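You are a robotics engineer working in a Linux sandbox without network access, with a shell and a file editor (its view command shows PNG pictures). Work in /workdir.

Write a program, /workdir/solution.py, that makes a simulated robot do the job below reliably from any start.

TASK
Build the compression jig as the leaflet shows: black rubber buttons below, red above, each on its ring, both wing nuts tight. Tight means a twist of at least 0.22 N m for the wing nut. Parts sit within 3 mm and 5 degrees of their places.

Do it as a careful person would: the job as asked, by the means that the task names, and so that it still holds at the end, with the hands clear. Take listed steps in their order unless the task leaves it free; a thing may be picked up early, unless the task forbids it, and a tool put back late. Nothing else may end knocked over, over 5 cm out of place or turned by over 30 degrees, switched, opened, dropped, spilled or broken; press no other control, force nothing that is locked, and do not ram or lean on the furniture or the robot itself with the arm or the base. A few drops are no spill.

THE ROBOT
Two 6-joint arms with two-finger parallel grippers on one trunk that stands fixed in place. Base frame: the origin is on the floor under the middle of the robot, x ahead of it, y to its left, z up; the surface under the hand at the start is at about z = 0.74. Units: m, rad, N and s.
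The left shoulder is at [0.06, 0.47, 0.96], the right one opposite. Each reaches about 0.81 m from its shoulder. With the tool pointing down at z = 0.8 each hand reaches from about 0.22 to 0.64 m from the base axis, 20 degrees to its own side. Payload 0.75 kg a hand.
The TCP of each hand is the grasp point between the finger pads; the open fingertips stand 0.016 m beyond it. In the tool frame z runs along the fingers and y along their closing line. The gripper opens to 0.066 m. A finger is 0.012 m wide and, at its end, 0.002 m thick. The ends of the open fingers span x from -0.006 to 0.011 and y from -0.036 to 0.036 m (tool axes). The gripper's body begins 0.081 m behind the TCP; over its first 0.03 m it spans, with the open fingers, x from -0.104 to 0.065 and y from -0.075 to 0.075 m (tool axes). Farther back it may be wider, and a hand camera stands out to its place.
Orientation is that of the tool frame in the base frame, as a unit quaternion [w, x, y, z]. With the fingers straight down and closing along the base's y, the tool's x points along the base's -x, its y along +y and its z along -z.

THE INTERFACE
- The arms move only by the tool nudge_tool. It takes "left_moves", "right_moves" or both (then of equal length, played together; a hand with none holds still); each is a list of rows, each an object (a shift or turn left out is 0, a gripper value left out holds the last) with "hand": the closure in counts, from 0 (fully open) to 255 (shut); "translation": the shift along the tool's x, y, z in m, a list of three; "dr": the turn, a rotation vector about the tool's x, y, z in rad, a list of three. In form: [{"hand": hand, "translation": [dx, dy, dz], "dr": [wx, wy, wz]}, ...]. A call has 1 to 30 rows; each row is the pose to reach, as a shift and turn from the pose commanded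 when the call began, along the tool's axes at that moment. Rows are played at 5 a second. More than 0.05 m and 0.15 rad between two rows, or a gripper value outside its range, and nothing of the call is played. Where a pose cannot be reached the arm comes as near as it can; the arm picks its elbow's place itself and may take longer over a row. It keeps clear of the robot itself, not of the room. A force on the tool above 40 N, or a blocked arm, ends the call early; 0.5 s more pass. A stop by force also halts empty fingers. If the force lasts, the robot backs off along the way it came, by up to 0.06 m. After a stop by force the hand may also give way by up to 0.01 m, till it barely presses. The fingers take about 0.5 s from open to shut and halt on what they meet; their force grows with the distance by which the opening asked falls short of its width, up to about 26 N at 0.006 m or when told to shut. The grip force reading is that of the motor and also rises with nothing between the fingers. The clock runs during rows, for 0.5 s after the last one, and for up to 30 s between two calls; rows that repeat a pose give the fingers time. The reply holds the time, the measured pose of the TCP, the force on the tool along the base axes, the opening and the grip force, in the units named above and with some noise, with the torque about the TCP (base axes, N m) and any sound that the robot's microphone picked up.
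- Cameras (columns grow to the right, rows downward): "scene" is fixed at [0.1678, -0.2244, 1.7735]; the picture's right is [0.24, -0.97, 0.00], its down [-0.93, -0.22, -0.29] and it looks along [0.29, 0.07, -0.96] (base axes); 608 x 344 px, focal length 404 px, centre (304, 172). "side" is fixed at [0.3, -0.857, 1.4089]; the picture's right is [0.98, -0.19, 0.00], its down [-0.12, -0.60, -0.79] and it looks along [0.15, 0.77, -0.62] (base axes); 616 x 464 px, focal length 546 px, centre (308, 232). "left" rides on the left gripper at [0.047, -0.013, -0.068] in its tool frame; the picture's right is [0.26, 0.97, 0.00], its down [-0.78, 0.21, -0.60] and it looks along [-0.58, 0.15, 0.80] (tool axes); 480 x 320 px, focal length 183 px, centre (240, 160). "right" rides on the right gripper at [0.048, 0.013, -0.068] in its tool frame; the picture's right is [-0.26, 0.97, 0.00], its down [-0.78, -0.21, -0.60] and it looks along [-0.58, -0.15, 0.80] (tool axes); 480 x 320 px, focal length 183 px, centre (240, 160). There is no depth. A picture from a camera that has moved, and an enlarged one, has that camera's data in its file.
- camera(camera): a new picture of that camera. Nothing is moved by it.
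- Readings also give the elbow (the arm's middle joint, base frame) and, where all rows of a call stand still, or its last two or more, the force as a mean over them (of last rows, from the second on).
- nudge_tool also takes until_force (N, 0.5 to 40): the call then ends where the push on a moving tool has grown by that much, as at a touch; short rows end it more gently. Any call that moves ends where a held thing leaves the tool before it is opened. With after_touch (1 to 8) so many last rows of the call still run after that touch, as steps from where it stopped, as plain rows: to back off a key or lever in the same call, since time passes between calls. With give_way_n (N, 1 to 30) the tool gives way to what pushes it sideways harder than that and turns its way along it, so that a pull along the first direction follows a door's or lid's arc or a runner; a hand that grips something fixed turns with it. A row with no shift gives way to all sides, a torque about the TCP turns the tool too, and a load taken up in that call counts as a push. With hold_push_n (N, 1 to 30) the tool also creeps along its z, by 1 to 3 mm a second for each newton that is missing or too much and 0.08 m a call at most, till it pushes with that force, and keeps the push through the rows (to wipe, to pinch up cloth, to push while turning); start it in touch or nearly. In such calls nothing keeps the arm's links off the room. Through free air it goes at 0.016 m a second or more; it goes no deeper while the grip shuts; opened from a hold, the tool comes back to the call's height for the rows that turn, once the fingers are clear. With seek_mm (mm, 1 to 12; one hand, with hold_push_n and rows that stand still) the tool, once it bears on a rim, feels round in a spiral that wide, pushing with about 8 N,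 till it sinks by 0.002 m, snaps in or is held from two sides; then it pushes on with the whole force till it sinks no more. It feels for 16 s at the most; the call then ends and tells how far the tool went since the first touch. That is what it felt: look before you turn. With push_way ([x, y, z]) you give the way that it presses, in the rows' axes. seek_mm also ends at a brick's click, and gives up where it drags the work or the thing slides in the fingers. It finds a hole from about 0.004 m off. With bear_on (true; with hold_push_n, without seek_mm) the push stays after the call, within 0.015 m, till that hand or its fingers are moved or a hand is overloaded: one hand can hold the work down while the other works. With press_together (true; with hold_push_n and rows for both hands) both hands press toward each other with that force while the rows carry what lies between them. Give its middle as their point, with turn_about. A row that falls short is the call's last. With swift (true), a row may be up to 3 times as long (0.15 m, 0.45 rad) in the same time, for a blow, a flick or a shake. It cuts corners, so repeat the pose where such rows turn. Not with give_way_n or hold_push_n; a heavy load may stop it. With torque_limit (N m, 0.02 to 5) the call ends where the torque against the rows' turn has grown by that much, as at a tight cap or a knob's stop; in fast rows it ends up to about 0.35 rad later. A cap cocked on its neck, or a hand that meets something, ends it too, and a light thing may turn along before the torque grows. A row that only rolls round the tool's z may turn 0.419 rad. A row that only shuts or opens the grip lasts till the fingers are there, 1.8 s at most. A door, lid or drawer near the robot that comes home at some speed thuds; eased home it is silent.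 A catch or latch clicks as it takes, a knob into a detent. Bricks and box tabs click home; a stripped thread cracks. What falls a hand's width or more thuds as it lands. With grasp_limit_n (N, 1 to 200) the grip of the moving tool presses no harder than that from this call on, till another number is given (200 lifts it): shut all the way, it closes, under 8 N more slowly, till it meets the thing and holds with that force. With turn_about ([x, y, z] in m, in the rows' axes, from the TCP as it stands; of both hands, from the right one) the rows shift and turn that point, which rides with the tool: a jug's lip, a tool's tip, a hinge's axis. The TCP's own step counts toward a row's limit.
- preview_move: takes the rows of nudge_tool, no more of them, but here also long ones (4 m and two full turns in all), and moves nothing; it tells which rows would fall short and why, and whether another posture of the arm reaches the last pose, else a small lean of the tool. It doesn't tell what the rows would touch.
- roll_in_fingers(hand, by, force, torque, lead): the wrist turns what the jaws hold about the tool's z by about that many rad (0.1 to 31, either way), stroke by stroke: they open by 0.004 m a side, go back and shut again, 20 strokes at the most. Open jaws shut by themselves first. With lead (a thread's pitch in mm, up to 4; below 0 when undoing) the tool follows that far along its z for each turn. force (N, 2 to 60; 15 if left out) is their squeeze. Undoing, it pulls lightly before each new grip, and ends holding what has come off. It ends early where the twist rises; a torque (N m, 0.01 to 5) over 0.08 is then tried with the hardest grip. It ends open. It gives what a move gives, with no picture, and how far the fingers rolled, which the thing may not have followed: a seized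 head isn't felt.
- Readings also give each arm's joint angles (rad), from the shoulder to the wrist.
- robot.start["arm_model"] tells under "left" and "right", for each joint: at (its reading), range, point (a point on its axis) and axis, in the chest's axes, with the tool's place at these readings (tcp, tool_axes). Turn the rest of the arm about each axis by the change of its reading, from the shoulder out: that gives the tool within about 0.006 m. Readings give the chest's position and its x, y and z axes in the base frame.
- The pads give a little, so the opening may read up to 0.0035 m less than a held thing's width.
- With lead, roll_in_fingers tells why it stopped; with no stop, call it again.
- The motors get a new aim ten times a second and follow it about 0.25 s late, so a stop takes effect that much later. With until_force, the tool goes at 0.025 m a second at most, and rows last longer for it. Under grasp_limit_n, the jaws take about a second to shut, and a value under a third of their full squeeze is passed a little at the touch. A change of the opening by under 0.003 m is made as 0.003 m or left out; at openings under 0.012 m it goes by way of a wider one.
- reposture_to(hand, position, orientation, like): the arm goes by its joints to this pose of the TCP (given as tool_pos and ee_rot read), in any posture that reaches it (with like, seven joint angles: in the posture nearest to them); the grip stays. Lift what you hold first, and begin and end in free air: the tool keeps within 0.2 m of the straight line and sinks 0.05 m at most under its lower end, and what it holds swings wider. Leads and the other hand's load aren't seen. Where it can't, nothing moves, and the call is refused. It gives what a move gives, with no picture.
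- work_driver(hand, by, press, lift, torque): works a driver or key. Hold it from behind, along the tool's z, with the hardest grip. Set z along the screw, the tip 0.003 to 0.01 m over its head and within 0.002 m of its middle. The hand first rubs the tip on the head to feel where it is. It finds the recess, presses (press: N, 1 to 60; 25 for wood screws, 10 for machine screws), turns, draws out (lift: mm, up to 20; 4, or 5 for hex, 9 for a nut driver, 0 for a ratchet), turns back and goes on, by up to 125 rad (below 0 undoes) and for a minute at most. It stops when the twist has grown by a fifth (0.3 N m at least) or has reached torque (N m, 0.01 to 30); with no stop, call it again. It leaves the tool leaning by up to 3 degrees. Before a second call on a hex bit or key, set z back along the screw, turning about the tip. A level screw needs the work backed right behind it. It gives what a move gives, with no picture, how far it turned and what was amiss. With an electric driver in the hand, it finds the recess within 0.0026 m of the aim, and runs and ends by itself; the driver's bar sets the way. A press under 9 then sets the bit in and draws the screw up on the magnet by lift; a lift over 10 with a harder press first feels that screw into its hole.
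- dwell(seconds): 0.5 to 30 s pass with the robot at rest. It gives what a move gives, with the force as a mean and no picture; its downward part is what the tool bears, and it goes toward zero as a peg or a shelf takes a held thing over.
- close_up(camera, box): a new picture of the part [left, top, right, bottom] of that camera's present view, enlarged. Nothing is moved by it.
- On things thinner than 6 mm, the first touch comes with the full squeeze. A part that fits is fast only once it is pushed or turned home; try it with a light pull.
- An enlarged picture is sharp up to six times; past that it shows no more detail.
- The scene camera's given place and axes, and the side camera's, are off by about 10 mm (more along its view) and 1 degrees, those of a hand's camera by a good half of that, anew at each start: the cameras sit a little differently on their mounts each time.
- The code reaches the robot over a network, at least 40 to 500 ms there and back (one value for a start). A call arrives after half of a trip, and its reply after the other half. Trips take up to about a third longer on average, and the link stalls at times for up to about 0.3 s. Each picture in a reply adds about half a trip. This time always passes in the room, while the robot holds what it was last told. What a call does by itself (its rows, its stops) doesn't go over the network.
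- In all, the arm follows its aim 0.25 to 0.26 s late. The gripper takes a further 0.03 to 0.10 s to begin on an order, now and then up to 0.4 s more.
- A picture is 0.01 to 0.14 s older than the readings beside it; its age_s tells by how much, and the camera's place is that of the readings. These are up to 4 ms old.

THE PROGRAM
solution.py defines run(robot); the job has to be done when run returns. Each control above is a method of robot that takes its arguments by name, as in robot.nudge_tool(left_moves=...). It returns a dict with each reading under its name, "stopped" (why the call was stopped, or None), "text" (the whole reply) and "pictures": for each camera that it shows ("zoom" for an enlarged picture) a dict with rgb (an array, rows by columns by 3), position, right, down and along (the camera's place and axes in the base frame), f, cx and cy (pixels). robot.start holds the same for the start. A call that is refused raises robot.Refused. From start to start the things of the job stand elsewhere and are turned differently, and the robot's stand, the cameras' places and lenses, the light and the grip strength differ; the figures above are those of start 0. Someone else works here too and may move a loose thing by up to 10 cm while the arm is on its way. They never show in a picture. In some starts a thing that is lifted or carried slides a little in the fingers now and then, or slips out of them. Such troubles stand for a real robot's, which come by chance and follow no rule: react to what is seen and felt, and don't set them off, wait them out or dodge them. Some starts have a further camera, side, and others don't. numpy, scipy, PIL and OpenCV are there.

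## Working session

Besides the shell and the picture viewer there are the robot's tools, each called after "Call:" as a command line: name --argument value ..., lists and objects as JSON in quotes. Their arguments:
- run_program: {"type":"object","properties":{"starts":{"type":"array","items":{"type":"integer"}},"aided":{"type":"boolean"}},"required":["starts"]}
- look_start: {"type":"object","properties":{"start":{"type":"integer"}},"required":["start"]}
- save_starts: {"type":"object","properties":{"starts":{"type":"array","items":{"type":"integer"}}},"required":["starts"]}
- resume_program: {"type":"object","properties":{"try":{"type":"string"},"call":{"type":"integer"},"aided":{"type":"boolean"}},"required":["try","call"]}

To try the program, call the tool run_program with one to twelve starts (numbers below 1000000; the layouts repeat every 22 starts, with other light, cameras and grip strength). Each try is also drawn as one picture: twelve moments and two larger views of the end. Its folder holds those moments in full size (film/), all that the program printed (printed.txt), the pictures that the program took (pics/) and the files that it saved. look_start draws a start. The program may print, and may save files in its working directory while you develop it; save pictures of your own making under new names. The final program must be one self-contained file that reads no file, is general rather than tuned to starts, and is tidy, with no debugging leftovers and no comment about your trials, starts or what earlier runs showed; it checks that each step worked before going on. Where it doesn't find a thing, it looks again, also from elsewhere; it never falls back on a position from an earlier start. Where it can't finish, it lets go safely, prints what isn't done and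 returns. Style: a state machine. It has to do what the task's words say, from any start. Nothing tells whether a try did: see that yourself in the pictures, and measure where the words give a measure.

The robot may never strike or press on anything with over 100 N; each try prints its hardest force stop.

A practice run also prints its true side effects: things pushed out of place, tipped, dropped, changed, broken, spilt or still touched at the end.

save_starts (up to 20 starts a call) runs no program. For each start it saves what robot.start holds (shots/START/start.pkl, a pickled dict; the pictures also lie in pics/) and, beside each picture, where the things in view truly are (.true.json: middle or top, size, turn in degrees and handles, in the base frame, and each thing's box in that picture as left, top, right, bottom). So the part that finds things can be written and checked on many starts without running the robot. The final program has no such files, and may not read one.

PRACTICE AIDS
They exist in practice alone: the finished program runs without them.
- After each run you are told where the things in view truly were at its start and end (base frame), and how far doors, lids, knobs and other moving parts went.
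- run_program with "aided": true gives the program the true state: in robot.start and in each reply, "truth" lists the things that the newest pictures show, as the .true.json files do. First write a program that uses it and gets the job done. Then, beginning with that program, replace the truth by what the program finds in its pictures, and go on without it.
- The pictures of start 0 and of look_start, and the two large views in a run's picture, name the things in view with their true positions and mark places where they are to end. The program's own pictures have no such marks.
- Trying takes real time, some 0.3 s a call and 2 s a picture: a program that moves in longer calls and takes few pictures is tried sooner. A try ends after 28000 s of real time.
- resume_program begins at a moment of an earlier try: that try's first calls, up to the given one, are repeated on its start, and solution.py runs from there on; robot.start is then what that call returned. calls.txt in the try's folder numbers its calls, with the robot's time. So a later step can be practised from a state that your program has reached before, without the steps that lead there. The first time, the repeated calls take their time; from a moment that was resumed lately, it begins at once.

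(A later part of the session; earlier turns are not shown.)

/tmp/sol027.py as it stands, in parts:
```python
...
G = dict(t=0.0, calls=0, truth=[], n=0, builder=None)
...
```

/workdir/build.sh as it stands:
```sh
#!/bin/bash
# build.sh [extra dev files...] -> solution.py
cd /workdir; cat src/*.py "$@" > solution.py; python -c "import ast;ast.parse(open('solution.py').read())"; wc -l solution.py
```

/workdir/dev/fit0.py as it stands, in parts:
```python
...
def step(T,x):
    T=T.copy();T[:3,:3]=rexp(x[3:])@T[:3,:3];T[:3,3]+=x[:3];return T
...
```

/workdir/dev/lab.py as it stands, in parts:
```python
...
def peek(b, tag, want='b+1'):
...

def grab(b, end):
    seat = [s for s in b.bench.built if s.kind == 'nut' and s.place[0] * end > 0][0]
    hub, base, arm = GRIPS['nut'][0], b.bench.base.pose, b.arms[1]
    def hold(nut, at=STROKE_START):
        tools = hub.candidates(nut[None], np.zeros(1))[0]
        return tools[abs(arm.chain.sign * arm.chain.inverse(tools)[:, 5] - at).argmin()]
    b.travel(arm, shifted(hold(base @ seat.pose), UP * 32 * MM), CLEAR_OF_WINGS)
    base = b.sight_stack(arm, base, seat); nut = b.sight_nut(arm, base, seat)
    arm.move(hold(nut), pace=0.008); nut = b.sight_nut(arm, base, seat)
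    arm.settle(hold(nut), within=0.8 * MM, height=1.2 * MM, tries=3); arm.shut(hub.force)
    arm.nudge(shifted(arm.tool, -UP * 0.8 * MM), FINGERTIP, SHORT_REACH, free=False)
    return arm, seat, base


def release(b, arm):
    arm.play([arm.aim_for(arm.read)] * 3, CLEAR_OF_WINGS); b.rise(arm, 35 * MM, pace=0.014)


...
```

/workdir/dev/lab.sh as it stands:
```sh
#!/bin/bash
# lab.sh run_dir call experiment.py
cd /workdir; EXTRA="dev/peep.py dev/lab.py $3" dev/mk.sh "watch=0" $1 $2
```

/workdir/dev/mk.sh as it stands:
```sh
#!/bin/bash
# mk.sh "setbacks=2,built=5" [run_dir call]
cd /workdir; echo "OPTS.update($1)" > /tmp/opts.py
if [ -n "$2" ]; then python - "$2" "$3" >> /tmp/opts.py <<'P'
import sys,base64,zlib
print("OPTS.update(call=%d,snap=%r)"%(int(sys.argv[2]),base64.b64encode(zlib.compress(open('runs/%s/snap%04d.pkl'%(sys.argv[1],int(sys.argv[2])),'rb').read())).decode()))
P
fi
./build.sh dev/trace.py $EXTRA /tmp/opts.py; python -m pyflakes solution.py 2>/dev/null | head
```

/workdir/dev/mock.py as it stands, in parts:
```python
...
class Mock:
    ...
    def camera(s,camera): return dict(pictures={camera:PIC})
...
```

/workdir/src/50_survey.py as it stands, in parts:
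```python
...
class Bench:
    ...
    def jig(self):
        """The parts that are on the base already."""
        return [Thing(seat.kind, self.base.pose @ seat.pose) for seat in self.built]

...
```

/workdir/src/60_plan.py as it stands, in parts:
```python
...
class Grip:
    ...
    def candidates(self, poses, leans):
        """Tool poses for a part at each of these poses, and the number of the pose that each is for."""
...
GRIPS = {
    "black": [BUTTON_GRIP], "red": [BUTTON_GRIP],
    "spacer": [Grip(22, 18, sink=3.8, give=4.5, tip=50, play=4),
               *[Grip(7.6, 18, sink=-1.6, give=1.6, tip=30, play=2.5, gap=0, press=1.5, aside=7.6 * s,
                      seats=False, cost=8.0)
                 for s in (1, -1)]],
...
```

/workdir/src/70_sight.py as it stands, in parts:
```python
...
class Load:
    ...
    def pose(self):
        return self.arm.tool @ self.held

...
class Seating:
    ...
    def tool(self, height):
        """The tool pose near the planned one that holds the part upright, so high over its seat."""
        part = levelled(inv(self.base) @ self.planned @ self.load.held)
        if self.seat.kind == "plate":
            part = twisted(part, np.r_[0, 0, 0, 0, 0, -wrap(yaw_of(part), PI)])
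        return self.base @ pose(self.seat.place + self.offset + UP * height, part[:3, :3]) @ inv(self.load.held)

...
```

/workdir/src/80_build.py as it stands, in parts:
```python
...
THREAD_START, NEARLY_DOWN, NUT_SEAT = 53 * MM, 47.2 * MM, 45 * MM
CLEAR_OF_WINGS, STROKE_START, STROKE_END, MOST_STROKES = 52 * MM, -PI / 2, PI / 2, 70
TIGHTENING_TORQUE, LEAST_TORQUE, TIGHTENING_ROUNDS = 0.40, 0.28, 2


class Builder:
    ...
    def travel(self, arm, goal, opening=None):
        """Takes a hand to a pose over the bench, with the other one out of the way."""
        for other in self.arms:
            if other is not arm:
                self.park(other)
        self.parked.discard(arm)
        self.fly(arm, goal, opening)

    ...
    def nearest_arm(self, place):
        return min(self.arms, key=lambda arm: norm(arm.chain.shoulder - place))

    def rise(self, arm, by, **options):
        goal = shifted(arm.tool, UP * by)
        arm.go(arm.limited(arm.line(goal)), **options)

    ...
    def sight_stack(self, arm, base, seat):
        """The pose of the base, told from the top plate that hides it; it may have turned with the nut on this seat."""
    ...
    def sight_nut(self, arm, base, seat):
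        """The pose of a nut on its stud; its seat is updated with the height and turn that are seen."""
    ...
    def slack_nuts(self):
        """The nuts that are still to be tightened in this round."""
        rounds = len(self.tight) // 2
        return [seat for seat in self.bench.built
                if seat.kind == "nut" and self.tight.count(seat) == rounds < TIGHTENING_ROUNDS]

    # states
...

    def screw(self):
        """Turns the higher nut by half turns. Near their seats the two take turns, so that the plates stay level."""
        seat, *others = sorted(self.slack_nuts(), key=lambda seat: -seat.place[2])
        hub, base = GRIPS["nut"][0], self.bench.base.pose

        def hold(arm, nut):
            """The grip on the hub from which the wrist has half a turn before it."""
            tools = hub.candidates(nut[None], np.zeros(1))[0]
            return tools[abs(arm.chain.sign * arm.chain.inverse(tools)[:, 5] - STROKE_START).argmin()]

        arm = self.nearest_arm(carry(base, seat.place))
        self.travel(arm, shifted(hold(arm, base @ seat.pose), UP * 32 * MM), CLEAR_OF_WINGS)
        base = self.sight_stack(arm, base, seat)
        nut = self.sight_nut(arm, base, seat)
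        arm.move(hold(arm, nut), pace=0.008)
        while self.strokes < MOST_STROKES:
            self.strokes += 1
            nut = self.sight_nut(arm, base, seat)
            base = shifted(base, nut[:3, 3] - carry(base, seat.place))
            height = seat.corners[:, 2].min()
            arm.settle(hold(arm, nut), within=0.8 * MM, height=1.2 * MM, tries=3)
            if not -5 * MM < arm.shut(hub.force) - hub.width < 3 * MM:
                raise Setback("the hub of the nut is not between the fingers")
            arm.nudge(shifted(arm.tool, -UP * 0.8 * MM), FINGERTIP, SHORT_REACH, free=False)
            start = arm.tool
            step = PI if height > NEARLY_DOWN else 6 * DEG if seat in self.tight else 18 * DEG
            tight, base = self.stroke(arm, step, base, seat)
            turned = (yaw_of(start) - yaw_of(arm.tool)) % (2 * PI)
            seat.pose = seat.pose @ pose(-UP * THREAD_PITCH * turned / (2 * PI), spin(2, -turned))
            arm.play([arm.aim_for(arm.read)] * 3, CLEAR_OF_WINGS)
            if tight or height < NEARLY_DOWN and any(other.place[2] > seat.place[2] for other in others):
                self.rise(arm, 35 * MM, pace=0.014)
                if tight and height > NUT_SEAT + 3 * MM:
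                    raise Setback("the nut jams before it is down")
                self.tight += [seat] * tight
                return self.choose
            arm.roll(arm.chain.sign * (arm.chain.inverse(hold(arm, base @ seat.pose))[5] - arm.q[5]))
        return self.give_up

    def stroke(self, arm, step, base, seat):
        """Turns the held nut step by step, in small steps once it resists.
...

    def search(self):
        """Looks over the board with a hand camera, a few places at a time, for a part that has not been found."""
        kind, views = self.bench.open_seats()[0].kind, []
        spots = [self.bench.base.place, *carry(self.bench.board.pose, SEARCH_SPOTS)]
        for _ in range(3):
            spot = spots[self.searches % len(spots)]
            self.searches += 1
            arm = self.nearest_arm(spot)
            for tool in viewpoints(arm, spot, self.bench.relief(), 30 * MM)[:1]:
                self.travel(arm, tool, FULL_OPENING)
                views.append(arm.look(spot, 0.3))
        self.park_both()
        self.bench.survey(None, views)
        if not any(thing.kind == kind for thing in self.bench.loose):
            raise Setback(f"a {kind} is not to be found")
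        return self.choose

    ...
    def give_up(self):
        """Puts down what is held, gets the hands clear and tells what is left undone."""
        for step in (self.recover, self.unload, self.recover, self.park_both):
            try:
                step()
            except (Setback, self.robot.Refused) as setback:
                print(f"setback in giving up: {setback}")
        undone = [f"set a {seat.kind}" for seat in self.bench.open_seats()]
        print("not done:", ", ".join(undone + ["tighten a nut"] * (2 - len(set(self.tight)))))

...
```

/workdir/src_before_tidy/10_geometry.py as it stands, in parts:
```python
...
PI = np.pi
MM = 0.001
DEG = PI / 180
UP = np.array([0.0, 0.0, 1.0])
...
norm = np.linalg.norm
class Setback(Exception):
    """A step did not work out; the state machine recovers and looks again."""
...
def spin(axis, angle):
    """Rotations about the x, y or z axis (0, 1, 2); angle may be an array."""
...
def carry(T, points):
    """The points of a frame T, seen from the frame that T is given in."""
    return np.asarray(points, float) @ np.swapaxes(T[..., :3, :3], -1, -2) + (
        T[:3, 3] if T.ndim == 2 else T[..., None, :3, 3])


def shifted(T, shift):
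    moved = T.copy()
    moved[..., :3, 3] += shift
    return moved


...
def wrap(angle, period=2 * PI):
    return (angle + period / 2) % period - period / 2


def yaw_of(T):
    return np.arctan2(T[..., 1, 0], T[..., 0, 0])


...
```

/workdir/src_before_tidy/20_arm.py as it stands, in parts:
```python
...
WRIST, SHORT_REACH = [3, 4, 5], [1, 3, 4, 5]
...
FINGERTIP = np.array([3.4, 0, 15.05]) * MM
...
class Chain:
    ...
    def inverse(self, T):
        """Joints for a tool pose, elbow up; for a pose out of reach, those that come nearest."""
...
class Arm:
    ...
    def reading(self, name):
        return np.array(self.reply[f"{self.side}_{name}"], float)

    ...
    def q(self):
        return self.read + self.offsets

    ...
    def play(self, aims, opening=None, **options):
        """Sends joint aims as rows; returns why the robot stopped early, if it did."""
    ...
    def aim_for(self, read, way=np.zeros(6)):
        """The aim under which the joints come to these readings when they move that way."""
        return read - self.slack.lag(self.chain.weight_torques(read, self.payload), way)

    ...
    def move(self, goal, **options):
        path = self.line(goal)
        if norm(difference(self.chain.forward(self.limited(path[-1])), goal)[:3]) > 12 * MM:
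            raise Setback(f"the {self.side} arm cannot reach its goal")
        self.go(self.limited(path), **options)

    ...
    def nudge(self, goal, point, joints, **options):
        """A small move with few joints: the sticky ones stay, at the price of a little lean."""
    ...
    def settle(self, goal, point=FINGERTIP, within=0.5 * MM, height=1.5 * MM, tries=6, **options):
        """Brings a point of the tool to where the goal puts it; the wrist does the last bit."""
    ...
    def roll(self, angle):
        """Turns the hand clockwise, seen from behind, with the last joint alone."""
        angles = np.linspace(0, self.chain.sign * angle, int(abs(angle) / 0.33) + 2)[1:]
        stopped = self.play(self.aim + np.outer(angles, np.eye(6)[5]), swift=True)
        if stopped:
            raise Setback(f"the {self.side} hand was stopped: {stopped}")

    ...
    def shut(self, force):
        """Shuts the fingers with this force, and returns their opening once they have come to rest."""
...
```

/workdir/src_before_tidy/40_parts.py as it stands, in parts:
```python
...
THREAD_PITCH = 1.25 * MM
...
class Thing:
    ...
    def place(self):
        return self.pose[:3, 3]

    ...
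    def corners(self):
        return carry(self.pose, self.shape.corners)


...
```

```bash
cd /workdir && python - <<'EOF'
import re
p='src/80_build.py'; s=open(p).read()
a=s.index('    def screw(self):'); b=s.index('    def search(self):')
s=s[:a]+'''    def screw(self):
        """Runs one nut down by half turns and tightens it.

        Squeezed buttons creep for as long as a hand works on the jig. So the other nut stays up meanwhile, or is
        tight already, and the squeeze comes only with the last stroke.
        """
        seat = min(self.slack_nuts(), key=lambda seat: seat.place[2])
        hub, base = GRIPS["nut"][0], self.bench.base.pose

        def hold(arm, nut):
            """The grip on the hub from which the wrist has half a turn before it."""
            tools = hub.candidates(nut[None], np.zeros(1))[0]
            return tools[abs(arm.chain.sign * arm.chain.inverse(tools)[:, 5] - STROKE_START).argmin()]

        arm = self.nearest_arm(carry(base, seat.place))
        self.travel(arm, shifted(hold(arm, base @ seat.pose), UP * 32 * MM), CLEAR_OF_WINGS)
        base = self.sight_stack(arm, base, seat)
        nut = self.sight_nut(arm, base, seat)
        arm.move(hold(arm, nut), pace=0.008)
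        while self.strokes < MOST_STROKES:
            self.strokes += 1
            nut = self.sight_nut(arm, base, seat)
            base = shifted(base, nut[:3, 3] - carry(base, seat.place))
            height = seat.corners[:, 2].min()
            arm.settle(hold(arm, nut), within=0.8 * MM, height=1.2 * MM, tries=3)
            if not -5 * MM < arm.shut(hub.force) - hub.width < 3 * MM:
                raise Setback("the hub of the nut is not between the fingers")
            arm.nudge(shifted(arm.tool, -UP * 0.8 * MM), FINGERTIP, SHORT_REACH, free=False)
            start = arm.tool
            tight, base = self.stroke(arm, PI if height > NEARLY_DOWN else 15 * DEG, base, seat)
            turned = (yaw_of(start) - yaw_of(arm.tool)) % (2 * PI)
            seat.pose = seat.pose @ pose(-UP * THREAD_PITCH * turned / (2 * PI), spin(2, -turned))
            arm.play([arm.aim_for(arm.read)] * 3, CLEAR_OF_WINGS)
            if tight:
                self.rise(arm, 35 * MM, pace=0.014)
                if height > NUT_SEAT + 3 * MM:
                    raise Setback("the nut jams before it is down")
                self.tight.append(seat)
                return self.choose
            arm.roll(arm.chain.sign * (arm.chain.inverse(hold(arm, base @ seat.pose))[5] - arm.q[5]))
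        return self.give_up

    def stroke(self, arm, step, base, seat):
        """Turns the held nut step by step. Once it resists, the steps are smaller and the wrist goes to its limit.

        The nut is tight when it has taken its twist and goes no farther, so that the base turns along.
        Returns whether it has come to that, and the pose of the base.
        """
        twists, heading, slip = [0.0], yaw_of(base), 0.0
        while True:
            resisting = max(twists[-3:]) > FREE_TWIST
            room = (STROKE_LIMIT if resisting else STROKE_END) - arm.chain.sign * arm.q[5]
            if room < 3 * DEG:
                return False, base
            arm.roll(min(room, 3 * DEG if slip > SLIP else 9 * DEG if resisting else step))
            twists.append(arm.reading("wrist_torque")[2] - np.median(arm.free_twists))
            if max(twists[-3:]) <= FREE_TWIST:
                arm.free_twists.append(arm.reading("wrist_torque")[2])
                continue
            base = self.sight_stack(arm, base, seat)
            slip = wrap(heading - yaw_of(base))
            if max(twists) > (LEAST_TWIST if slip > 4 * SLIP else TIGHT_TWIST if slip > SLIP else MOST_TWIST):
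                return True, base
            if slip > 4 * SLIP:
                raise Setback("the base turns before the nut is tight")

'''+s[b:]
s=s.replace('''        """The nuts that are still to be tightened in this round."""
        rounds = len(self.tight) // 2
        return [seat for seat in self.bench.built
                if seat.kind == "nut" and self.tight.count(seat) == rounds < TIGHTENING_ROUNDS]
''','''        return [seat for seat in self.bench.built if seat.kind == "nut" and seat not in self.tight]
''')
s=s.replace('''CLEAR_OF_WINGS, STROKE_START, STROKE_END, MOST_STROKES = 52 * MM, -PI / 2, PI / 2, 70
TIGHTENING_TORQUE, LEAST_TORQUE, TIGHTENING_ROUNDS = 0.40, 0.28, 2
''','''STROKE_START, STROKE_END, STROKE_LIMIT = -90 * DEG, 90 * DEG, 160 * DEG
CLEAR_OF_WINGS, MOST_STROKES, SLIP = 52 * MM, 70, 5 * DEG
FREE_TWIST, LEAST_TWIST, TIGHT_TWIST, MOST_TWIST = 0.12, 0.30, 0.40, 0.70
''')
s=s.replace('(2 - len(set(self.tight)))','(2 - len(self.tight))')
open(p,'w').write(s)
EOF
cat runs/032_start125/printed.txt | cut -c1-150 | uniq -c; awk '{printf "%s %s\n",$1, substr($4,1,1)}' runs/032_start125/calls.txt | awk '{ if ($2!=p) { if (NR>1) printf "%s%s ", n, p; if (NR>600 && ++k%12==0) printf "(%d) ", $1; n=0; p=$2 } n++ }' | tail -c 1500
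```

```text
      1 setback in fetch: the spacer is not there
      1 setback in seat: the left arm was stopped: stopped in row 4 (left hand): the force on the tool passed its limit at 44 N (the readings are from after t
      2 setback in recover: the left arm was stopped: stopped in row 6 (left hand): the force on the tool passed its limit at 40 N (the readings are from afte
      1 setback in recover: the left arm was stopped: stopped in row 3 (left hand): the force on the tool passed its limit at 40 N (the readings are from afte
      1 setback in recover: the left arm was stopped: stopped in row 5 (left hand): the force on the tool passed its limit at 40 N (the readings are from afte
      1 setback in recover: the left arm was stopped: stopped in row 3 (left hand): the force on the tool passed its limit at 40 N (the readings are from afte
      1 setback in recover: the left arm was stopped: stopped in row 5 (left hand): the force on the tool passed its limit at 40 N (the readings are from afte
      1 setback in recover: the left arm was stopped: stopped in row 6 (left hand): the force on the tool passed its limit at 40 N (the readings are from afte
      1 setback in seat: the left arm was stopped: stopped in row 4 (left hand): the force on the tool passed its limit at 47 N (the readings are from after t
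      1 setback in recover: the left arm was stopped: stopped in row 7 (left hand): the force on the tool passed its limit at 40 N (the readings are from afte
      1 setback in recover: the left arm was stopped: stopped in row 6 (left hand): the force on the tool passed its limit at 40 N (the readings are from afte
      1 setback in recover: the left arm was stopped: stopped in row 3 (left hand): the force on the tool passed its limit at 40 N (the readings are from afte
      3 setback in recover: the left arm was stopped: stopped in row 5 (left hand): the force on the tool passed its limit at 40 N (the readings are from afte
      1 setback in recover: the left arm was stopped: stopped in row 3 (left hand): the force on the tool passed its limit at 40 N (the readings are from afte
      1 setback in recover: the left arm was stopped: stopped in row 6 (left hand): the force on the tool passed its limit at 40 N (the readings are from afte
      3 setback in recover: the left arm was stopped: stopped in row 3 (left hand): the force on the tool passed its limit at 40 N (the readings are from afte
      1 setback in recover: the left arm was stopped: stopped in row 7 (left hand): the force on the tool passed its limit at 40 N (the readings are from afte
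      1 setback in recover: the left arm was stopped: stopped in row 3 (left hand): the force on the tool passed its limit at 40 N (the readings are from afte
      2 setback in fetch: the fingers have missed the nut
      1 the jig is built and both wing nuts are tight
2c 1r 1n 1r 1n 7c 3n 1c 1n 1c 1n 2c 1n 1c 1n 1c 1n 1c 1n 1c 1n 1c 4n 1c 1n 1c 1n 2c 1n 1c 1n 1c 1n 1c 1n 1c 1n 1c 1n 1c 7n 1c 1n 1c 5n 1c 10n 1c 1n 1c 8n 1c 2n 1c 8n 1c 1n 2c 2n 1c 5n 1c 4n 2c 3n 1c 1n 1c 3n 7c 1n 1c 5n 1c 1n 2c 2n 1c 3n 1c 4n 2c 1n 1c 6n 1c 1n 2c 2n 1c 3n 1c 3n 2c 1n 1c 9n 1c 1n 2c 2n 1c 4n 1c 3n 3c 1n 1c 9n 1c 1n 2c 2n 1c 1n 1c 3n 4c 2n 1c 5n 1c 2n 2c 2n 1c 2n 1c 1n 1c 3n 2c 1n 1c 6n 1c 1n 2c 2n 1c 3n 1c 4n 2c 1n 1c 7n 1c 1n 2c 2n 1c 3n 1c 4n 2c 3n 1c 7n 1c 1n 2c 2n 1c 5n 1c 3n 2c 1n 1c 7n 1c 1n 2c 2n 1c 3n 1c 3n 3c 1n 1c 5n 1c 1n 2c 2n 1c 1n 1c 3n 3c 1n 1c 5n 1c 1n 2c 2n 1c 2n 1c 4n 1c 3n 4c 1n 1c 7n 1c 1n 2c 2n 1c 1n 1c 3n 3c 1n 1c 5n 1c 1n 2c 2n 1c 2n 1c 3n 4c 2n 1c 9n 1c 2n 2c 9n 1r 2n 7c 2n 2c 15n 1r 2n 7c 2n 2c 2n 1c 1n 1c 1n 1c 3n 2c 3n 1c 6n 1c 1n 2c 2n 1c 4n 1c 4n 2c 1n 1c 5n 1c 1n 2c 2n 1c 3n 1c 1n 1c 4n 2c 1n 1c 6n 1c 2n 1c 5n (626) 1c 7n 1c 1n 2c 2n 1c 3n 1c 4n 1c 4n (654) 2c 1n 1c 1n 1c 9n 7c 1n 1c 1n 1c 14n (694) 7c 1n 1c 1n 1c 7n 1c 1n 1c 5n 1c 1n (722) 1c 6n 1c 2n 1c 5n 1c 7n 1c 1n 2c 2n (752) 1c 6n 1c 4n 1c 4n 1c 4n 1c 4n 2c 1n (782) 2c 1n 1c 8n 1c 9n 1c 8n 1c 8n 1c 9n (832) 1c 9n 1c 8n 1c 8n 1c 18n 2c 1n 1c 9n (892) 1c 9n 1c 10n 1c 10n 1c 10n 1c 8n 1c 10n (955) 1c 10n 1c 8n 1c 8n 1c 20n 1c 21n 2c 1n (1030) 1c 17n 1c 20n 2c 1n 1c 18n 1c 6n 2c 1n (1101) 1c 10n 1c 5n 1c 4n 1c 4n 1c 4n 1c 4n (1138) 1c 3n 2c 1n 1c 10n 1c 2n 1c 3n 2c 1n (1166) 1c 13n 1c 3n 2c 1n 1c 17n 1c 
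```

```bash
cd /workdir && sed -n 770,786p runs/032_start125/calls.txt; dev/mk.sh "setbacks=3,watch=0,built=0"
```

```text
770 1242.2 s nudge_tool
771 1243.6 s nudge_tool
772 1245.0 s nudge_tool
773 1247.1 s nudge_tool
774 1247.2 s close_up
775 1249.0 s nudge_tool
776 1250.1 s nudge_tool
777 1252.1 s nudge_tool
778 1254.2 s nudge_tool
779 1254.3 s close_up
780 1254.6 s close_up
781 1258.8 s nudge_tool
782 1258.8 s close_up
783 1258.9 s close_up
784 1261.3 s nudge_tool
785 1261.4 s close_up
786 1263.0 s nudge_tool
2563 solution.py
```

Call:
run_program --starts '[125]' --aided true

```text
start 125: the program ran to its end; ended at 82 s after 53 calls; force stops 0; side effects: none; picture: runs/040_start125/film.png
truly, at the start (base frame, m): compression jig base middle [0.531, -0.178, 0.79], turned -177.0 degrees; brass spacer middle [0.52, -0.076, 0.757], turned -56.0 degrees; brass spacer middle [0.354, 0.125, 0.757], turned -149.0 degrees; black rubber button middle [0.461, -0.046, 0.758], turned 77.0 degrees; black rubber button middle [0.369, -0.424, 0.758], turned 78.0 degrees; black rubber button middle [0.342, -0.364, 0.758], turned 23.0 degrees; pressure plate middle [0.515, 0.14, 0.766], turned -90.0 degrees; brass spacer middle [0.387, 0.226, 0.757], turned 127.0 degrees; brass spacer middle [0.445, 0.12, 0.757], turned -97.0 degrees; red rubber button middle [0.445, -0.106, 0.758], turned -26.0 degrees; red rubber button middle [0.343, -0.298, 0.758], turned 24.0 degrees; red rubber button middle [0.662, -0.323, 0.754], turned -17.0 degrees; pressure plate middle [0.6, 0.14, 0.766], turned -90.0 degrees; thick washer middle [0.58, -0.25, 0.762], turned -90.0 degrees; thick washer middle [0.58, -0.31, 0.762], turned -90.0 degrees; wing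 nut middle [0.48, -0.38, 0.76], turned -145.0 degrees
truly, at the end (base frame, m): compression jig base middle [0.531, -0.178, 0.79], turned -177.0 degrees; brass spacer middle [0.52, -0.076, 0.757], turned -56.0 degrees; brass spacer middle [0.354, 0.125, 0.757], turned -149.0 degrees; black rubber button middle [0.461, -0.046, 0.758], turned 77.0 degrees; black rubber button middle [0.369, -0.424, 0.758], turned 78.0 degrees; black rubber button middle [0.342, -0.364, 0.758], turned 23.0 degrees; pressure plate middle [0.515, 0.14, 0.766], turned -90.0 degrees; brass spacer middle [0.387, 0.226, 0.757], turned 127.0 degrees; brass spacer middle [0.445, 0.12, 0.757], turned -97.0 degrees; red rubber button middle [0.445, -0.106, 0.758], turned -26.0 degrees; red rubber button middle [0.343, -0.298, 0.758], turned 24.0 degrees; red rubber button middle [0.662, -0.323, 0.754], turned -17.0 degrees; pressure plate middle [0.6, 0.14, 0.766], turned -90.0 degrees; thick washer middle [0.58, -0.25, 0.762], turned -90.0 degrees; thick washer middle [0.58, -0.31, 0.762], turned -90.0 degrees; wing nut middle [0.48, -0.38, 0.76], turned -145.0 degrees
```

```bash
cd /workdir && cat > /tmp/exp.py <<'EOF'


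def experiment(b):
    arm = b.arms[1]; b.rise(arm, 20 * MM); b.tight = []
    for k in range(2):
        t0 = G['t']; b.screw(); print('screw', round(G['t'] - t0), [(x['name'][:4], x['yaw']) for x in b.robot.camera(camera='scene')['truth'] if x['name'][:4] in ('wing', 'comp')])
    peek(b, 'end')
EOF
dev/lab.sh 038_start131 51 /tmp/exp.py; ls runs/040_start125/*.pkl
```

```text
2675 solution.py
runs/040_start125/moves.pkl
runs/040_start125/snap0052.pkl
runs/040_start125/views.pkl
```

Call:
resume_program --try "032_start131" --call 1067 --aided true

```text
start 131: the program ran to its end; ended at 1768 s after 70 calls; force stops 0; side effects: none; picture: runs/041_start131/film.png
truly, at the start (base frame, m): compression jig base middle [0.441, -0.16, 0.79], turned 106.0 degrees; brass spacer middle [0.257, -0.238, 0.757], turned 89.0 degrees; brass spacer middle [0.308, 0.09, 0.757], turned 174.0 degrees; black rubber button middle [0.307, -0.349, 0.758], turned 145.0 degrees; black rubber button middle [0.448, -0.526, 0.758], turned -53.0 degrees; black rubber button middle [0.248, -0.413, 0.758], turned -14.0 degrees; pressure plate middle [0.415, 0.04, 0.766], turned -90.0 degrees; brass spacer middle [0.319, 0.151, 0.757], turned 136.0 degrees; brass spacer middle [0.287, 0.035, 0.757], turned 111.0 degrees; red rubber button middle [0.326, -0.211, 0.758], turned -168.0 degrees; red rubber button middle [0.395, -0.414, 0.758], turned 152.0 degrees; red rubber button middle [0.34, -0.503, 0.758], turned 130.0 degrees; pressure plate middle [0.5, 0.04, 0.766], turned -90.0 degrees; thick washer middle [0.48, -0.35, 0.762], turned -90.0 degrees; thick washer middle [0.48, -0.41, 0.762], turned -90.0 degrees; wing nut middle [0.436, -0.329, 0.76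], turned 90.0 degrees
truly, at the end (base frame, m): compression jig base middle [0.362, -0.084, 0.79], turned 118.0 degrees; black rubber button middle [0.352, -0.049, 0.77], turned 85.0 degrees; pressure plate middle [0.363, -0.084, 0.78], turned 117.0 degrees; pressure plate middle [0.363, -0.084, 0.8], turned -63.0 degrees; thick washer middle [0.331, -0.021, 0.807], turned -79.0 degrees; thick washer middle [0.394, -0.145, 0.806], turned -69.0 degrees; wing nut middle [0.395, -0.146, 0.818], turned -38.0 degrees; wing nut middle [0.33, -0.022, 0.819], turned -41.0 degrees; compression jig kit board middle [0.395, -0.19, 0.752], turned -90.0 degrees; leaflet middle [0.696, -0.235, 0.873], turned -86.0 degrees; red banana plug middle [0.502, 0.195, 0.746], turned -90.0 degrees; red banana plug middle [0.502, 0.235, 0.746], turned -90.0 degrees; red test lead middle [0.656, 0.215, 0.743]; yellow banana plug middle [0.502, 0.28, 0.746], turned -90.0 degrees; yellow banana plug middle [0.502, 0.32, 0.746], turned -90.0 degrees; yellow test lead middle [0.656, 0.3, 0.743]
screw 31 [('comp', 118.0), ('wing', -38.0), ('wing', 10.0), ('comp', -90.0)]
screw 33 [('comp', 118.0), ('wing', -38.0), ('wing', -41.0), ('comp', -90.0)]
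1765 end 2 b+0[0.4,-1.4] b+1[-0.4,-7.6] b-1[1.5,-0.9] r+0[-0.1,-2.2] r+1[0.2,-2.2] r-1[0.6,-0.5] yaw[118.0,0.0]
```

```bash
cd /workdir && cut -c1-120 runs/041_start131/trace.txt; awk '{print $1,$2,$4, "F",$10,$11,$12,"T",$14,$15,$16,"w",$18}' runs/041_start131/full.txt | sed -n 5,24p
```

```text
1691 #3 SCREW
1697 #6    stack plate trust0.91 turn -1.5 err[-1.5 -4.8] yaw-1.5
1697 #7    nut nut trust0.85 foot 45.1 inbase[-69.6  -0.9  55.6] yaw-133 err[-2.7 -5.   1.2] tilt0/0
1700 #9    nut nut trust0.83 foot 45.8 inbase[-69.9  -1.2  56.2] yaw-133 err[-2.3 -5.1  1.9] tilt0/0
1705 #12    settled [ 0.9  0.5 -0.3 -0.2 -0.5  0.4]
1709 #14    shut w15.1 miss 
1712 #16      roll 15 Tz 0.1 q6 -105 lag 0.003 w14.4 
1712 #17      roll 15 Tz 0.4 q6 -91 lag 0.022 w14.8 
1712 #18    stack plate trust0.89 turn 0.7 err[-1.4 -5.8] yaw-0.7
1714 #19      roll 9 Tz 0.42 q6 -81 lag 0.013 w16.6 
1714 #20    stack plate trust0.88 turn -0.6 err[-1.6 -5.5] yaw-1.4
1716 #21      roll 9 Tz 0.48 q6 -73 lag 0.019 w17.6 
1716 #22    stack plate trust0.89 turn 0.1 err[-1.7 -5.4] yaw-1.2
1717 #23      roll 9 Tz 0.65 q6 -64 lag 0.024 w17.3 
1717 #24    stack plate trust0.92 turn 0.1 err[-2.1 -5.2] yaw-1.2
1718 #25      roll 9 Tz 0.91 q6 -56 lag 0.038 w17.6 
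1718 #26    stack plate trust0.91 turn 0.1 err[-2.5 -4.5] yaw-1.1
1722 #29 SCREW
1725 #31    stack plate trust0.94 turn -0.2 err[-1.7 -3.4] yaw-1.2
1725 #32    nut nut trust0.89 foot 45.4 inbase[70.1 -0.1 56.2] yaw-108 err[-0.3 -3.   0.7] tilt0/0
1728 #34    nut nut trust0.87 foot 45.9 inbase[69.7 -0.3 56.2] yaw-108 err[ 0.1 -3.3  0.6] tilt0/0
1733 #37    settled [0.2 0.2 0.5 0.2 0.3 0.2]
1737 #39    shut w15.1 miss 
1740 #41      roll 15 Tz -0.01 q6 -115 lag -0.002 w14.4 
1741 #42      roll 15 Tz 0.39 q6 -101 lag 0.018 w14.8 
1741 #43    stack plate trust0.94 turn 0.1 err[-1.4 -3.5] yaw-1.1
1742 #44      roll 9 Tz 0.4 q6 -92 lag 0.015 w15.5 
1742 #45    stack plate trust0.93 turn -0.6 err[-1.7 -3.8] yaw-1.7
1744 #46      roll 9 Tz 0.37 q6 -83 lag 0.013 w16.6 
1744 #47    stack plate trust0.87 turn -0.1 err[-1.8 -3.6] yaw-1.9
1746 #48      roll 9 Tz 0.46 q6 -75 lag 0.019 w17.3 
1746 #49    stack plate trust0.94 turn 0.0 err[-2.  -3.9] yaw-1.8
1747 #50      roll 9 Tz 0.79 q6 -66 lag 0.029 w17.3 
1747 #51    stack plate trust0.93 turn 0.2 err[-1. -4.] yaw-1.6
1749 #52      roll 9 Tz 0.79 q6 -57 lag 0.026 w17.3 
1749 #53    stack plate trust0.93 turn 0.2 err[-0.9 -3.9] yaw-1.4
1750 #54      roll 9 Tz 0.69 q6 -48 lag 0.029 w17.3 
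1750 #55    stack plate trust0.95 turn 0.2 err[-1.  -3.7] yaw-1.2
1751 #56      roll 9 Tz 0.91 q6 -39 lag 0.030 w17.3 
1751 #57    stack plate trust0.92 turn -0.1 err[-1.5 -3.9] yaw-1.3
10 1701.9 4 F [1.2, 0.7, -1.6] T [0.0, -0.08, 0.09] w 51.8
11 1703.4 4 F [4.8, 5.0, 0.2] T [-0.13, 0.05, 0.09] w 51.8
12 1704.9 4 F [3.0, 2.9, -0.5] T [0.03, 0.04, 0.09] w 51.8
13 1707.8 1 F [-1.3, -1.9, -0.2] T [0.21, -0.21, 0.02] w 15.1
14 1708.7 1 F [-1.2, -1.1, -0.1] T [0.15, -0.16, -0.01] w 15.1
15 1710.2 4 F [-2.3, -1.7, 0.0] T [0.07, 0.05, 0.06] w 15.1
16 1711.6 1 F [1.3, 0.1, 1.0] T [-0.06, -0.07, 0.1] w 14.4
17 1712.5 1 F [4.7, 2.2, 0.1] T [-0.14, 0.06, 0.4] w 14.8
19 1714.2 1 F [-1.3, -2.1, -0.9] T [-0.13, 0.02, 0.42] w 16.6
21 1715.9 1 F [6.7, 4.1, 2.2] T [-0.12, 0.14, 0.48] w 17.6
23 1717.1 1 F [4.5, 3.4, 0.9] T [-0.01, 0.4, 0.65] w 17.3
25 1718.3 1 F [-0.4, -1.4, 0.7] T [0.09, -0.19, 0.91] w 17.6
27 1719.9 3 F [-0.9, -1.0, -0.2] T [0.01, 0.07, -0.15] w 52.6
28 1722.0 7 F [-1.9, -2.6, -2.5] T [0.07, -0.09, -0.04] w 52.6
30 1725.2 11 F [1.6, 3.3, 0.2] T [-0.07, 0.12, -0.12] w 52.6
33 1728.2 8 F [-6.1, -11.0, -0.1] T [0.1, -0.04, -0.1] w 52.6
35 1730.0 4 F [-0.6, 0.4, -0.9] T [0.06, -0.08, -0.01] w 52.6
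36 1731.5 4 F [0.5, 0.6, 0.1] T [-0.12, 0.03, -0.03] w 52.6
37 1733.0 4 F [-2.4, -4.4, -0.8] T [0.13, 0.01, 0.01] w 52.6
38 1735.9 1 F [1.9, 2.0, -0.6] T [-0.04, -0.01, 0.01] w 15.1
```

```bash
cd /workdir && cat > /tmp/exp.py <<'EOF'


def yaws(b, arm):
    t = b.robot.camera(camera='right')['truth']; t2 = b.robot.camera(camera='scene')['truth']
    B = [x for x in t + t2 if x['name'].startswith('compression jig base')][0]
    n = sorted([x for x in t + t2 if x['name'].startswith('wing')], key=lambda x: norm(np.array(x['centre'][:2]) - arm.tool[:2, 3]))
    return B['yaw'], (n[0]['yaw'] - B['yaw']) if n and norm(np.array(n[0]['centre'][:2]) - arm.tool[:2, 3]) < .03 else np.nan


def undo(b, end, turns):
    for k in range(turns):
        arm, seat, base = grab(b, end, PI / 2)
        rows = []
        if k == 0:
            for j in range(12):
                arm.roll(-6 * DEG); rows.append('%.0f:%.2f' % (yaws(b, arm)[1], arm.reading('wrist_torque')[2]))
            print('undo', end, ' '.join(rows))
        arm.roll(-PI / 2 - arm.q[5] - 0.3 * (k == 0))
        B, y = yaws(b, arm); seat.pose = pose(seat.place + UP * .6 * MM, spin(2, y * DEG)); print('  undone to', B, y)
        release(b, arm)


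def redo(b, end):
    for k in range(6):
        arm, seat, base = grab(b, end); rows = []; B0 = None; hi = 0; done = False
        while arm.q[5] < (PI / 2 if hi < .27 else 2.7):
            arm.roll((15 if hi < .27 else 4) * DEG); tz = arm.reading('wrist_torque')[2]; hi = max(hi, tz)
            if hi > .27:
                B, y = yaws(b, arm); B0 = B if B0 is None else B0
                rows.append('%.0f:%.0f:%.2f' % (B0 - B, y, tz))
                if B0 - B > 8 or tz > .95: done = True; break
            else: rows.append('%.2f' % tz)
        B, y = yaws(b, arm); seat.pose = pose(seat.place - UP * .6 * MM, spin(2, y * DEG)); print('redo', end, ' '.join(rows), 'to', y)
        release(b, arm)
        if done: return


def experiment(b):
    arm = b.arms[1]; b.rise(arm, 20 * MM)
    undo(b, 1, 4); undo(b, -1, 2); redo(b, -1); redo(b, 1)
    peek(b, 'end')
EOF
python - <<'EOF'
p='/workdir/dev/lab.py'; s=open(p).read()
s=s.replace("def grab(b, end):","def grab(b, end, at=STROKE_START):").replace("def hold(nut, at=STROKE_START):","def hold(nut):")
open(p,'w').write(s)
EOF
dev/lab.sh 038_start131 51 /tmp/exp.py
```

```text
2709 solution.py
```

Call:
resume_program --try "032_start131" --call 1067 --aided true

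```text
start 131: the program ran to its end; ended at 1968 s after 274 calls; force stops 0; side effects: none; picture: runs/042_start131/film.png
truly, at the start (base frame, m): compression jig base middle [0.441, -0.16, 0.79], turned 106.0 degrees; brass spacer middle [0.257, -0.238, 0.757], turned 89.0 degrees; brass spacer middle [0.308, 0.09, 0.757], turned 174.0 degrees; black rubber button middle [0.307, -0.349, 0.758], turned 145.0 degrees; black rubber button middle [0.448, -0.526, 0.758], turned -53.0 degrees; black rubber button middle [0.248, -0.413, 0.758], turned -14.0 degrees; pressure plate middle [0.415, 0.04, 0.766], turned -90.0 degrees; brass spacer middle [0.319, 0.151, 0.757], turned 136.0 degrees; brass spacer middle [0.287, 0.035, 0.757], turned 111.0 degrees; red rubber button middle [0.326, -0.211, 0.758], turned -168.0 degrees; red rubber button middle [0.395, -0.414, 0.758], turned 152.0 degrees; red rubber button middle [0.34, -0.503, 0.758], turned 130.0 degrees; pressure plate middle [0.5, 0.04, 0.766], turned -90.0 degrees; thick washer middle [0.48, -0.35, 0.762], turned -90.0 degrees; thick washer middle [0.48, -0.41, 0.762], turned -90.0 degrees; wing nut middle [0.436, -0.329, 0.76], turned 90.0 degrees
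truly, at the end (base frame, m): compression jig base middle [0.374, -0.078, 0.79], turned 107.0 degrees; pressure plate middle [0.374, -0.077, 0.781], turned 107.0 degrees; red rubber button middle [0.314, -0.038, 0.765], turned -150.0 degrees; pressure plate middle [0.375, -0.078, 0.801], turned -73.0 degrees; thick washer middle [0.355, -0.011, 0.809], turned -90.0 degrees; thick washer middle [0.395, -0.145, 0.806], turned -80.0 degrees; wing nut middle [0.395, -0.145, 0.818], turned 145.0 degrees; wing nut middle [0.354, -0.011, 0.821], turned -43.0 degrees; compression jig kit board middle [0.395, -0.19, 0.752], turned -90.0 degrees; red banana plug middle [0.502, 0.195, 0.746], turned -90.0 degrees; red banana plug middle [0.502, 0.235, 0.746], turned -90.0 degrees; yellow banana plug middle [0.502, 0.28, 0.746], turned -90.0 degrees; yellow banana plug middle [0.502, 0.32, 0.746], turned -90.0 degrees; leaflet middle [0.696, -0.235, 0.873], turned -86.0 degrees; red test lead middle [0.656, 0.215, 0.743]
undo 1 -108:-0.18 -108:-0.12 -108:-0.10 -107:-0.22 -106:-0.26 -101:-0.25 -96:-0.34 -90:-0.35 -84:-0.32 -78:-0.29 -72:-0.28 -65:-0.20
  undone to 118.0 21.0
  undone to 118.0 -151.0
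  undone to 118.0 29.0
  undone to 118.0 -150.0
undo -1 -128:-0.12 -123:-0.15 -117:-0.21 -111:-0.09 -105:-0.12 -99:-0.20 -93:-0.15 -87:-0.18 -81:-0.12 -75:-0.17 -69:-0.14 -63:-0.12
  undone to 118.0 31.0
  undone to 118.0 -165.0
redo -1 0.09 0.11 0.11 0.14 0.12 0.13 0.14 0.10 0.11 0.08 0.13 0.11 to 19.0
redo -1 0.10 0.15 0.12 0.14 0.11 0.17 0.14 0.13 0.10 0.20 0.16 0.14 0.13 to -154.0
redo -1 0.06 0.17 0.19 0.19 0.19 0.22 0.19 0.23 0.20 0.23 0:-290:0.32 0:-290:0.45 0:-290:0.44 1:-290:0.43 2:-295:0.38 3:62:0.27 4:59:0.39 4:56:0.52 6:54:0.40 7:52:0.64 8:47:0.26 9:42:0.17 to 40.0
Traceback (most recent call last):
  File "solution.py", line 2665, in run
    try: experiment(lab_setup(robot))
         ~~~~~~~~~~^^^^^^^^^^^^^^^^^^
  File "solution.py", line 2706, in experiment
    undo(b, 1, 4); undo(b, -1, 2); redo(b, -1); redo(b, 1)
                                                ~~~~^^^^^^
  File "solution.py", line 2691, in redo
    arm, seat, base = grab(b, end); rows = []; B0 = None; hi = 0; done = False
                      ~~~~^^^^^^^^
  File "solution.py", line 2653, in grab
    base = b.sight_stack(arm, base, seat); nut = b.sight_nut(arm, base, seat)
  File "solution.py", line 2443, in g
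    try: out = f(*a, **k)
               ~^^^^^^^^^
  File "solution.py", line 2014, in sight_stack
    raise Setback("the stack is not where it was")
<run_path>.Setback: the stack is not where it was
```

```bash
cd /workdir; grep -v "settled\|roll " runs/042_start131/trace.txt | cut -c1-130 | tail -32; ls runs/042_start131/*.jpg | tail -30 | xargs -n1 basename | tr '\n' ' '
```

```text
1740 #61    nut nut trust0.81 foot 46.2 inbase[69.8 -0.2 54.8] yaw21 err[-0.9 -2.5  1.2] tilt0/0
1746 #64    shut w15.1 miss 
1759 #72    stack plate trust0.86 turn 0.4 err[-2.2 -4.3] yaw-0.3
1759 #73    nut nut trust0.79 foot 46.3 inbase[69.9 -1.  56.2] yaw-152 err[-0.7 -3.7  0. ] tilt0/0
1762 #75    nut nut trust0.83 foot 47.1 inbase[70.2 -1.3 57. ] yaw-152 err[-0.6 -3.4  0.8] tilt0/0
1768 #78    shut w15.1 miss 
1780 #86    stack plate trust0.92 turn -0.0 err[-1.9 -4.3] yaw-0.3
1780 #87    nut nut trust0.80 foot 47.2 inbase[70.1 -0.7 57.4] yaw29 err[-0.8 -2.6  1.1] tilt0/0
1784 #89    nut nut trust0.83 foot 47.5 inbase[70.5 -0.6 57.7] yaw29 err[-1.  -2.4  1.4] tilt0/0
1788 #91    shut w15.1 miss 
1800 #99    stack plate trust0.96 turn 0.0 err[-1.5 -4.5] yaw-0.3
1800 #100    nut nut trust0.86 foot 45.2 inbase[-69.6   0.7  57.1] yaw-135 err[-2.9 -4.3  1.1] tilt0/0
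1803 #102    nut nut trust0.82 foot 45.0 inbase[-69.3   0.5  57.1] yaw-135 err[-2.8 -4.   1.1] tilt0/0
1809 #105    shut w15.1 miss 
1839 #149    stack plate trust0.93 turn -0.6 err[-1.8 -4.5] yaw-1.0
1839 #150    nut nut trust0.83 foot 45.6 inbase[-69.7  -0.5  56.2] yaw31 err[-2.6 -4.1  0.7] tilt0/0
1842 #152    nut nut trust0.81 foot 45.9 inbase[-69.5  -0.6  56.2] yaw31 err[-2.6 -3.9  0.7] tilt0/0
1846 #154    shut w15.1 miss 
1856 #162    stack plate trust0.88 turn -0.0 err[-1.4 -4.9] yaw-1.0
1856 #163    nut nut trust0.84 foot 46.4 inbase[-69.6  -0.4  56.1] yaw-164 err[-2.5 -4.8  1.5] tilt0/0
1859 #165    nut nut trust0.82 foot 46.4 inbase[-70.1  -0.4  56.5] yaw-164 err[-2.3 -5.3  2. ] tilt0/0
1863 #167    shut w15.1 miss 
1884 #186    stack plate trust0.93 turn -0.0 err[-1.3 -4.8] yaw-1.0
1884 #187    nut nut trust0.81 foot 46.0 inbase[-69.5  -0.2  55.4] yaw19 err[-2.7 -4.7  0.8] tilt0/0
1888 #189    nut nut trust0.83 foot 45.8 inbase[-69.9  -0.3  55.8] yaw19 err[-2.4 -5.   1.1] tilt0/0
1896 #194    shut w15.1 miss 
1918 #214    stack plate trust0.94 turn 0.8 err[-0.8 -4.8] yaw-0.3
1918 #215    nut nut trust0.83 foot 45.3 inbase[-69.1   1.   55.2] yaw-155 err[-2.4 -4.9  1. ] tilt0/0
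1921 #217    nut nut trust0.83 foot 45.3 inbase[-69.4   1.2  55.8] yaw-155 err[-2.5 -5.2  1.7] tilt0/0
1928 #221    shut w15.1 miss 
1967 #274 !! SETBACK the stack is not where it was
1967 #274    stack plate trust0.41 [373.5 -82.6 801.8] err[-1.5 -4.6  0.8] tilt0/1
s0006_stack_plate.jpg s0007_nut_nut.jpg s0009_nut_nut.jpg s0058_stack_plate.jpg s0059_nut_nut.jpg s0061_nut_nut.jpg s0072_stack_plate.jpg s0073_nut_nut.jpg s0075_nut_nut.jpg s0086_stack_plate.jpg s0087_nut_nut.jpg s0089_nut_nut.jpg s0099_stack_plate.jpg s0100_nut_nut.jpg s0102_nut_nut.jpg s0149_stack_plate.jpg s0150_nut_nut.jpg s0152_nut_nut.jpg s0162_stack_plate.jpg s0163_nut_nut.jpg s0165_nut_nut.jpg s0186_stack_plate.jpg s0187_nut_nut.jpg s0189_nut_nut.jpg s0214_stack_plate.jpg s0215_nut_nut.jpg s0217_nut_nut.jpg s0274_stack_plate.jpg 
```

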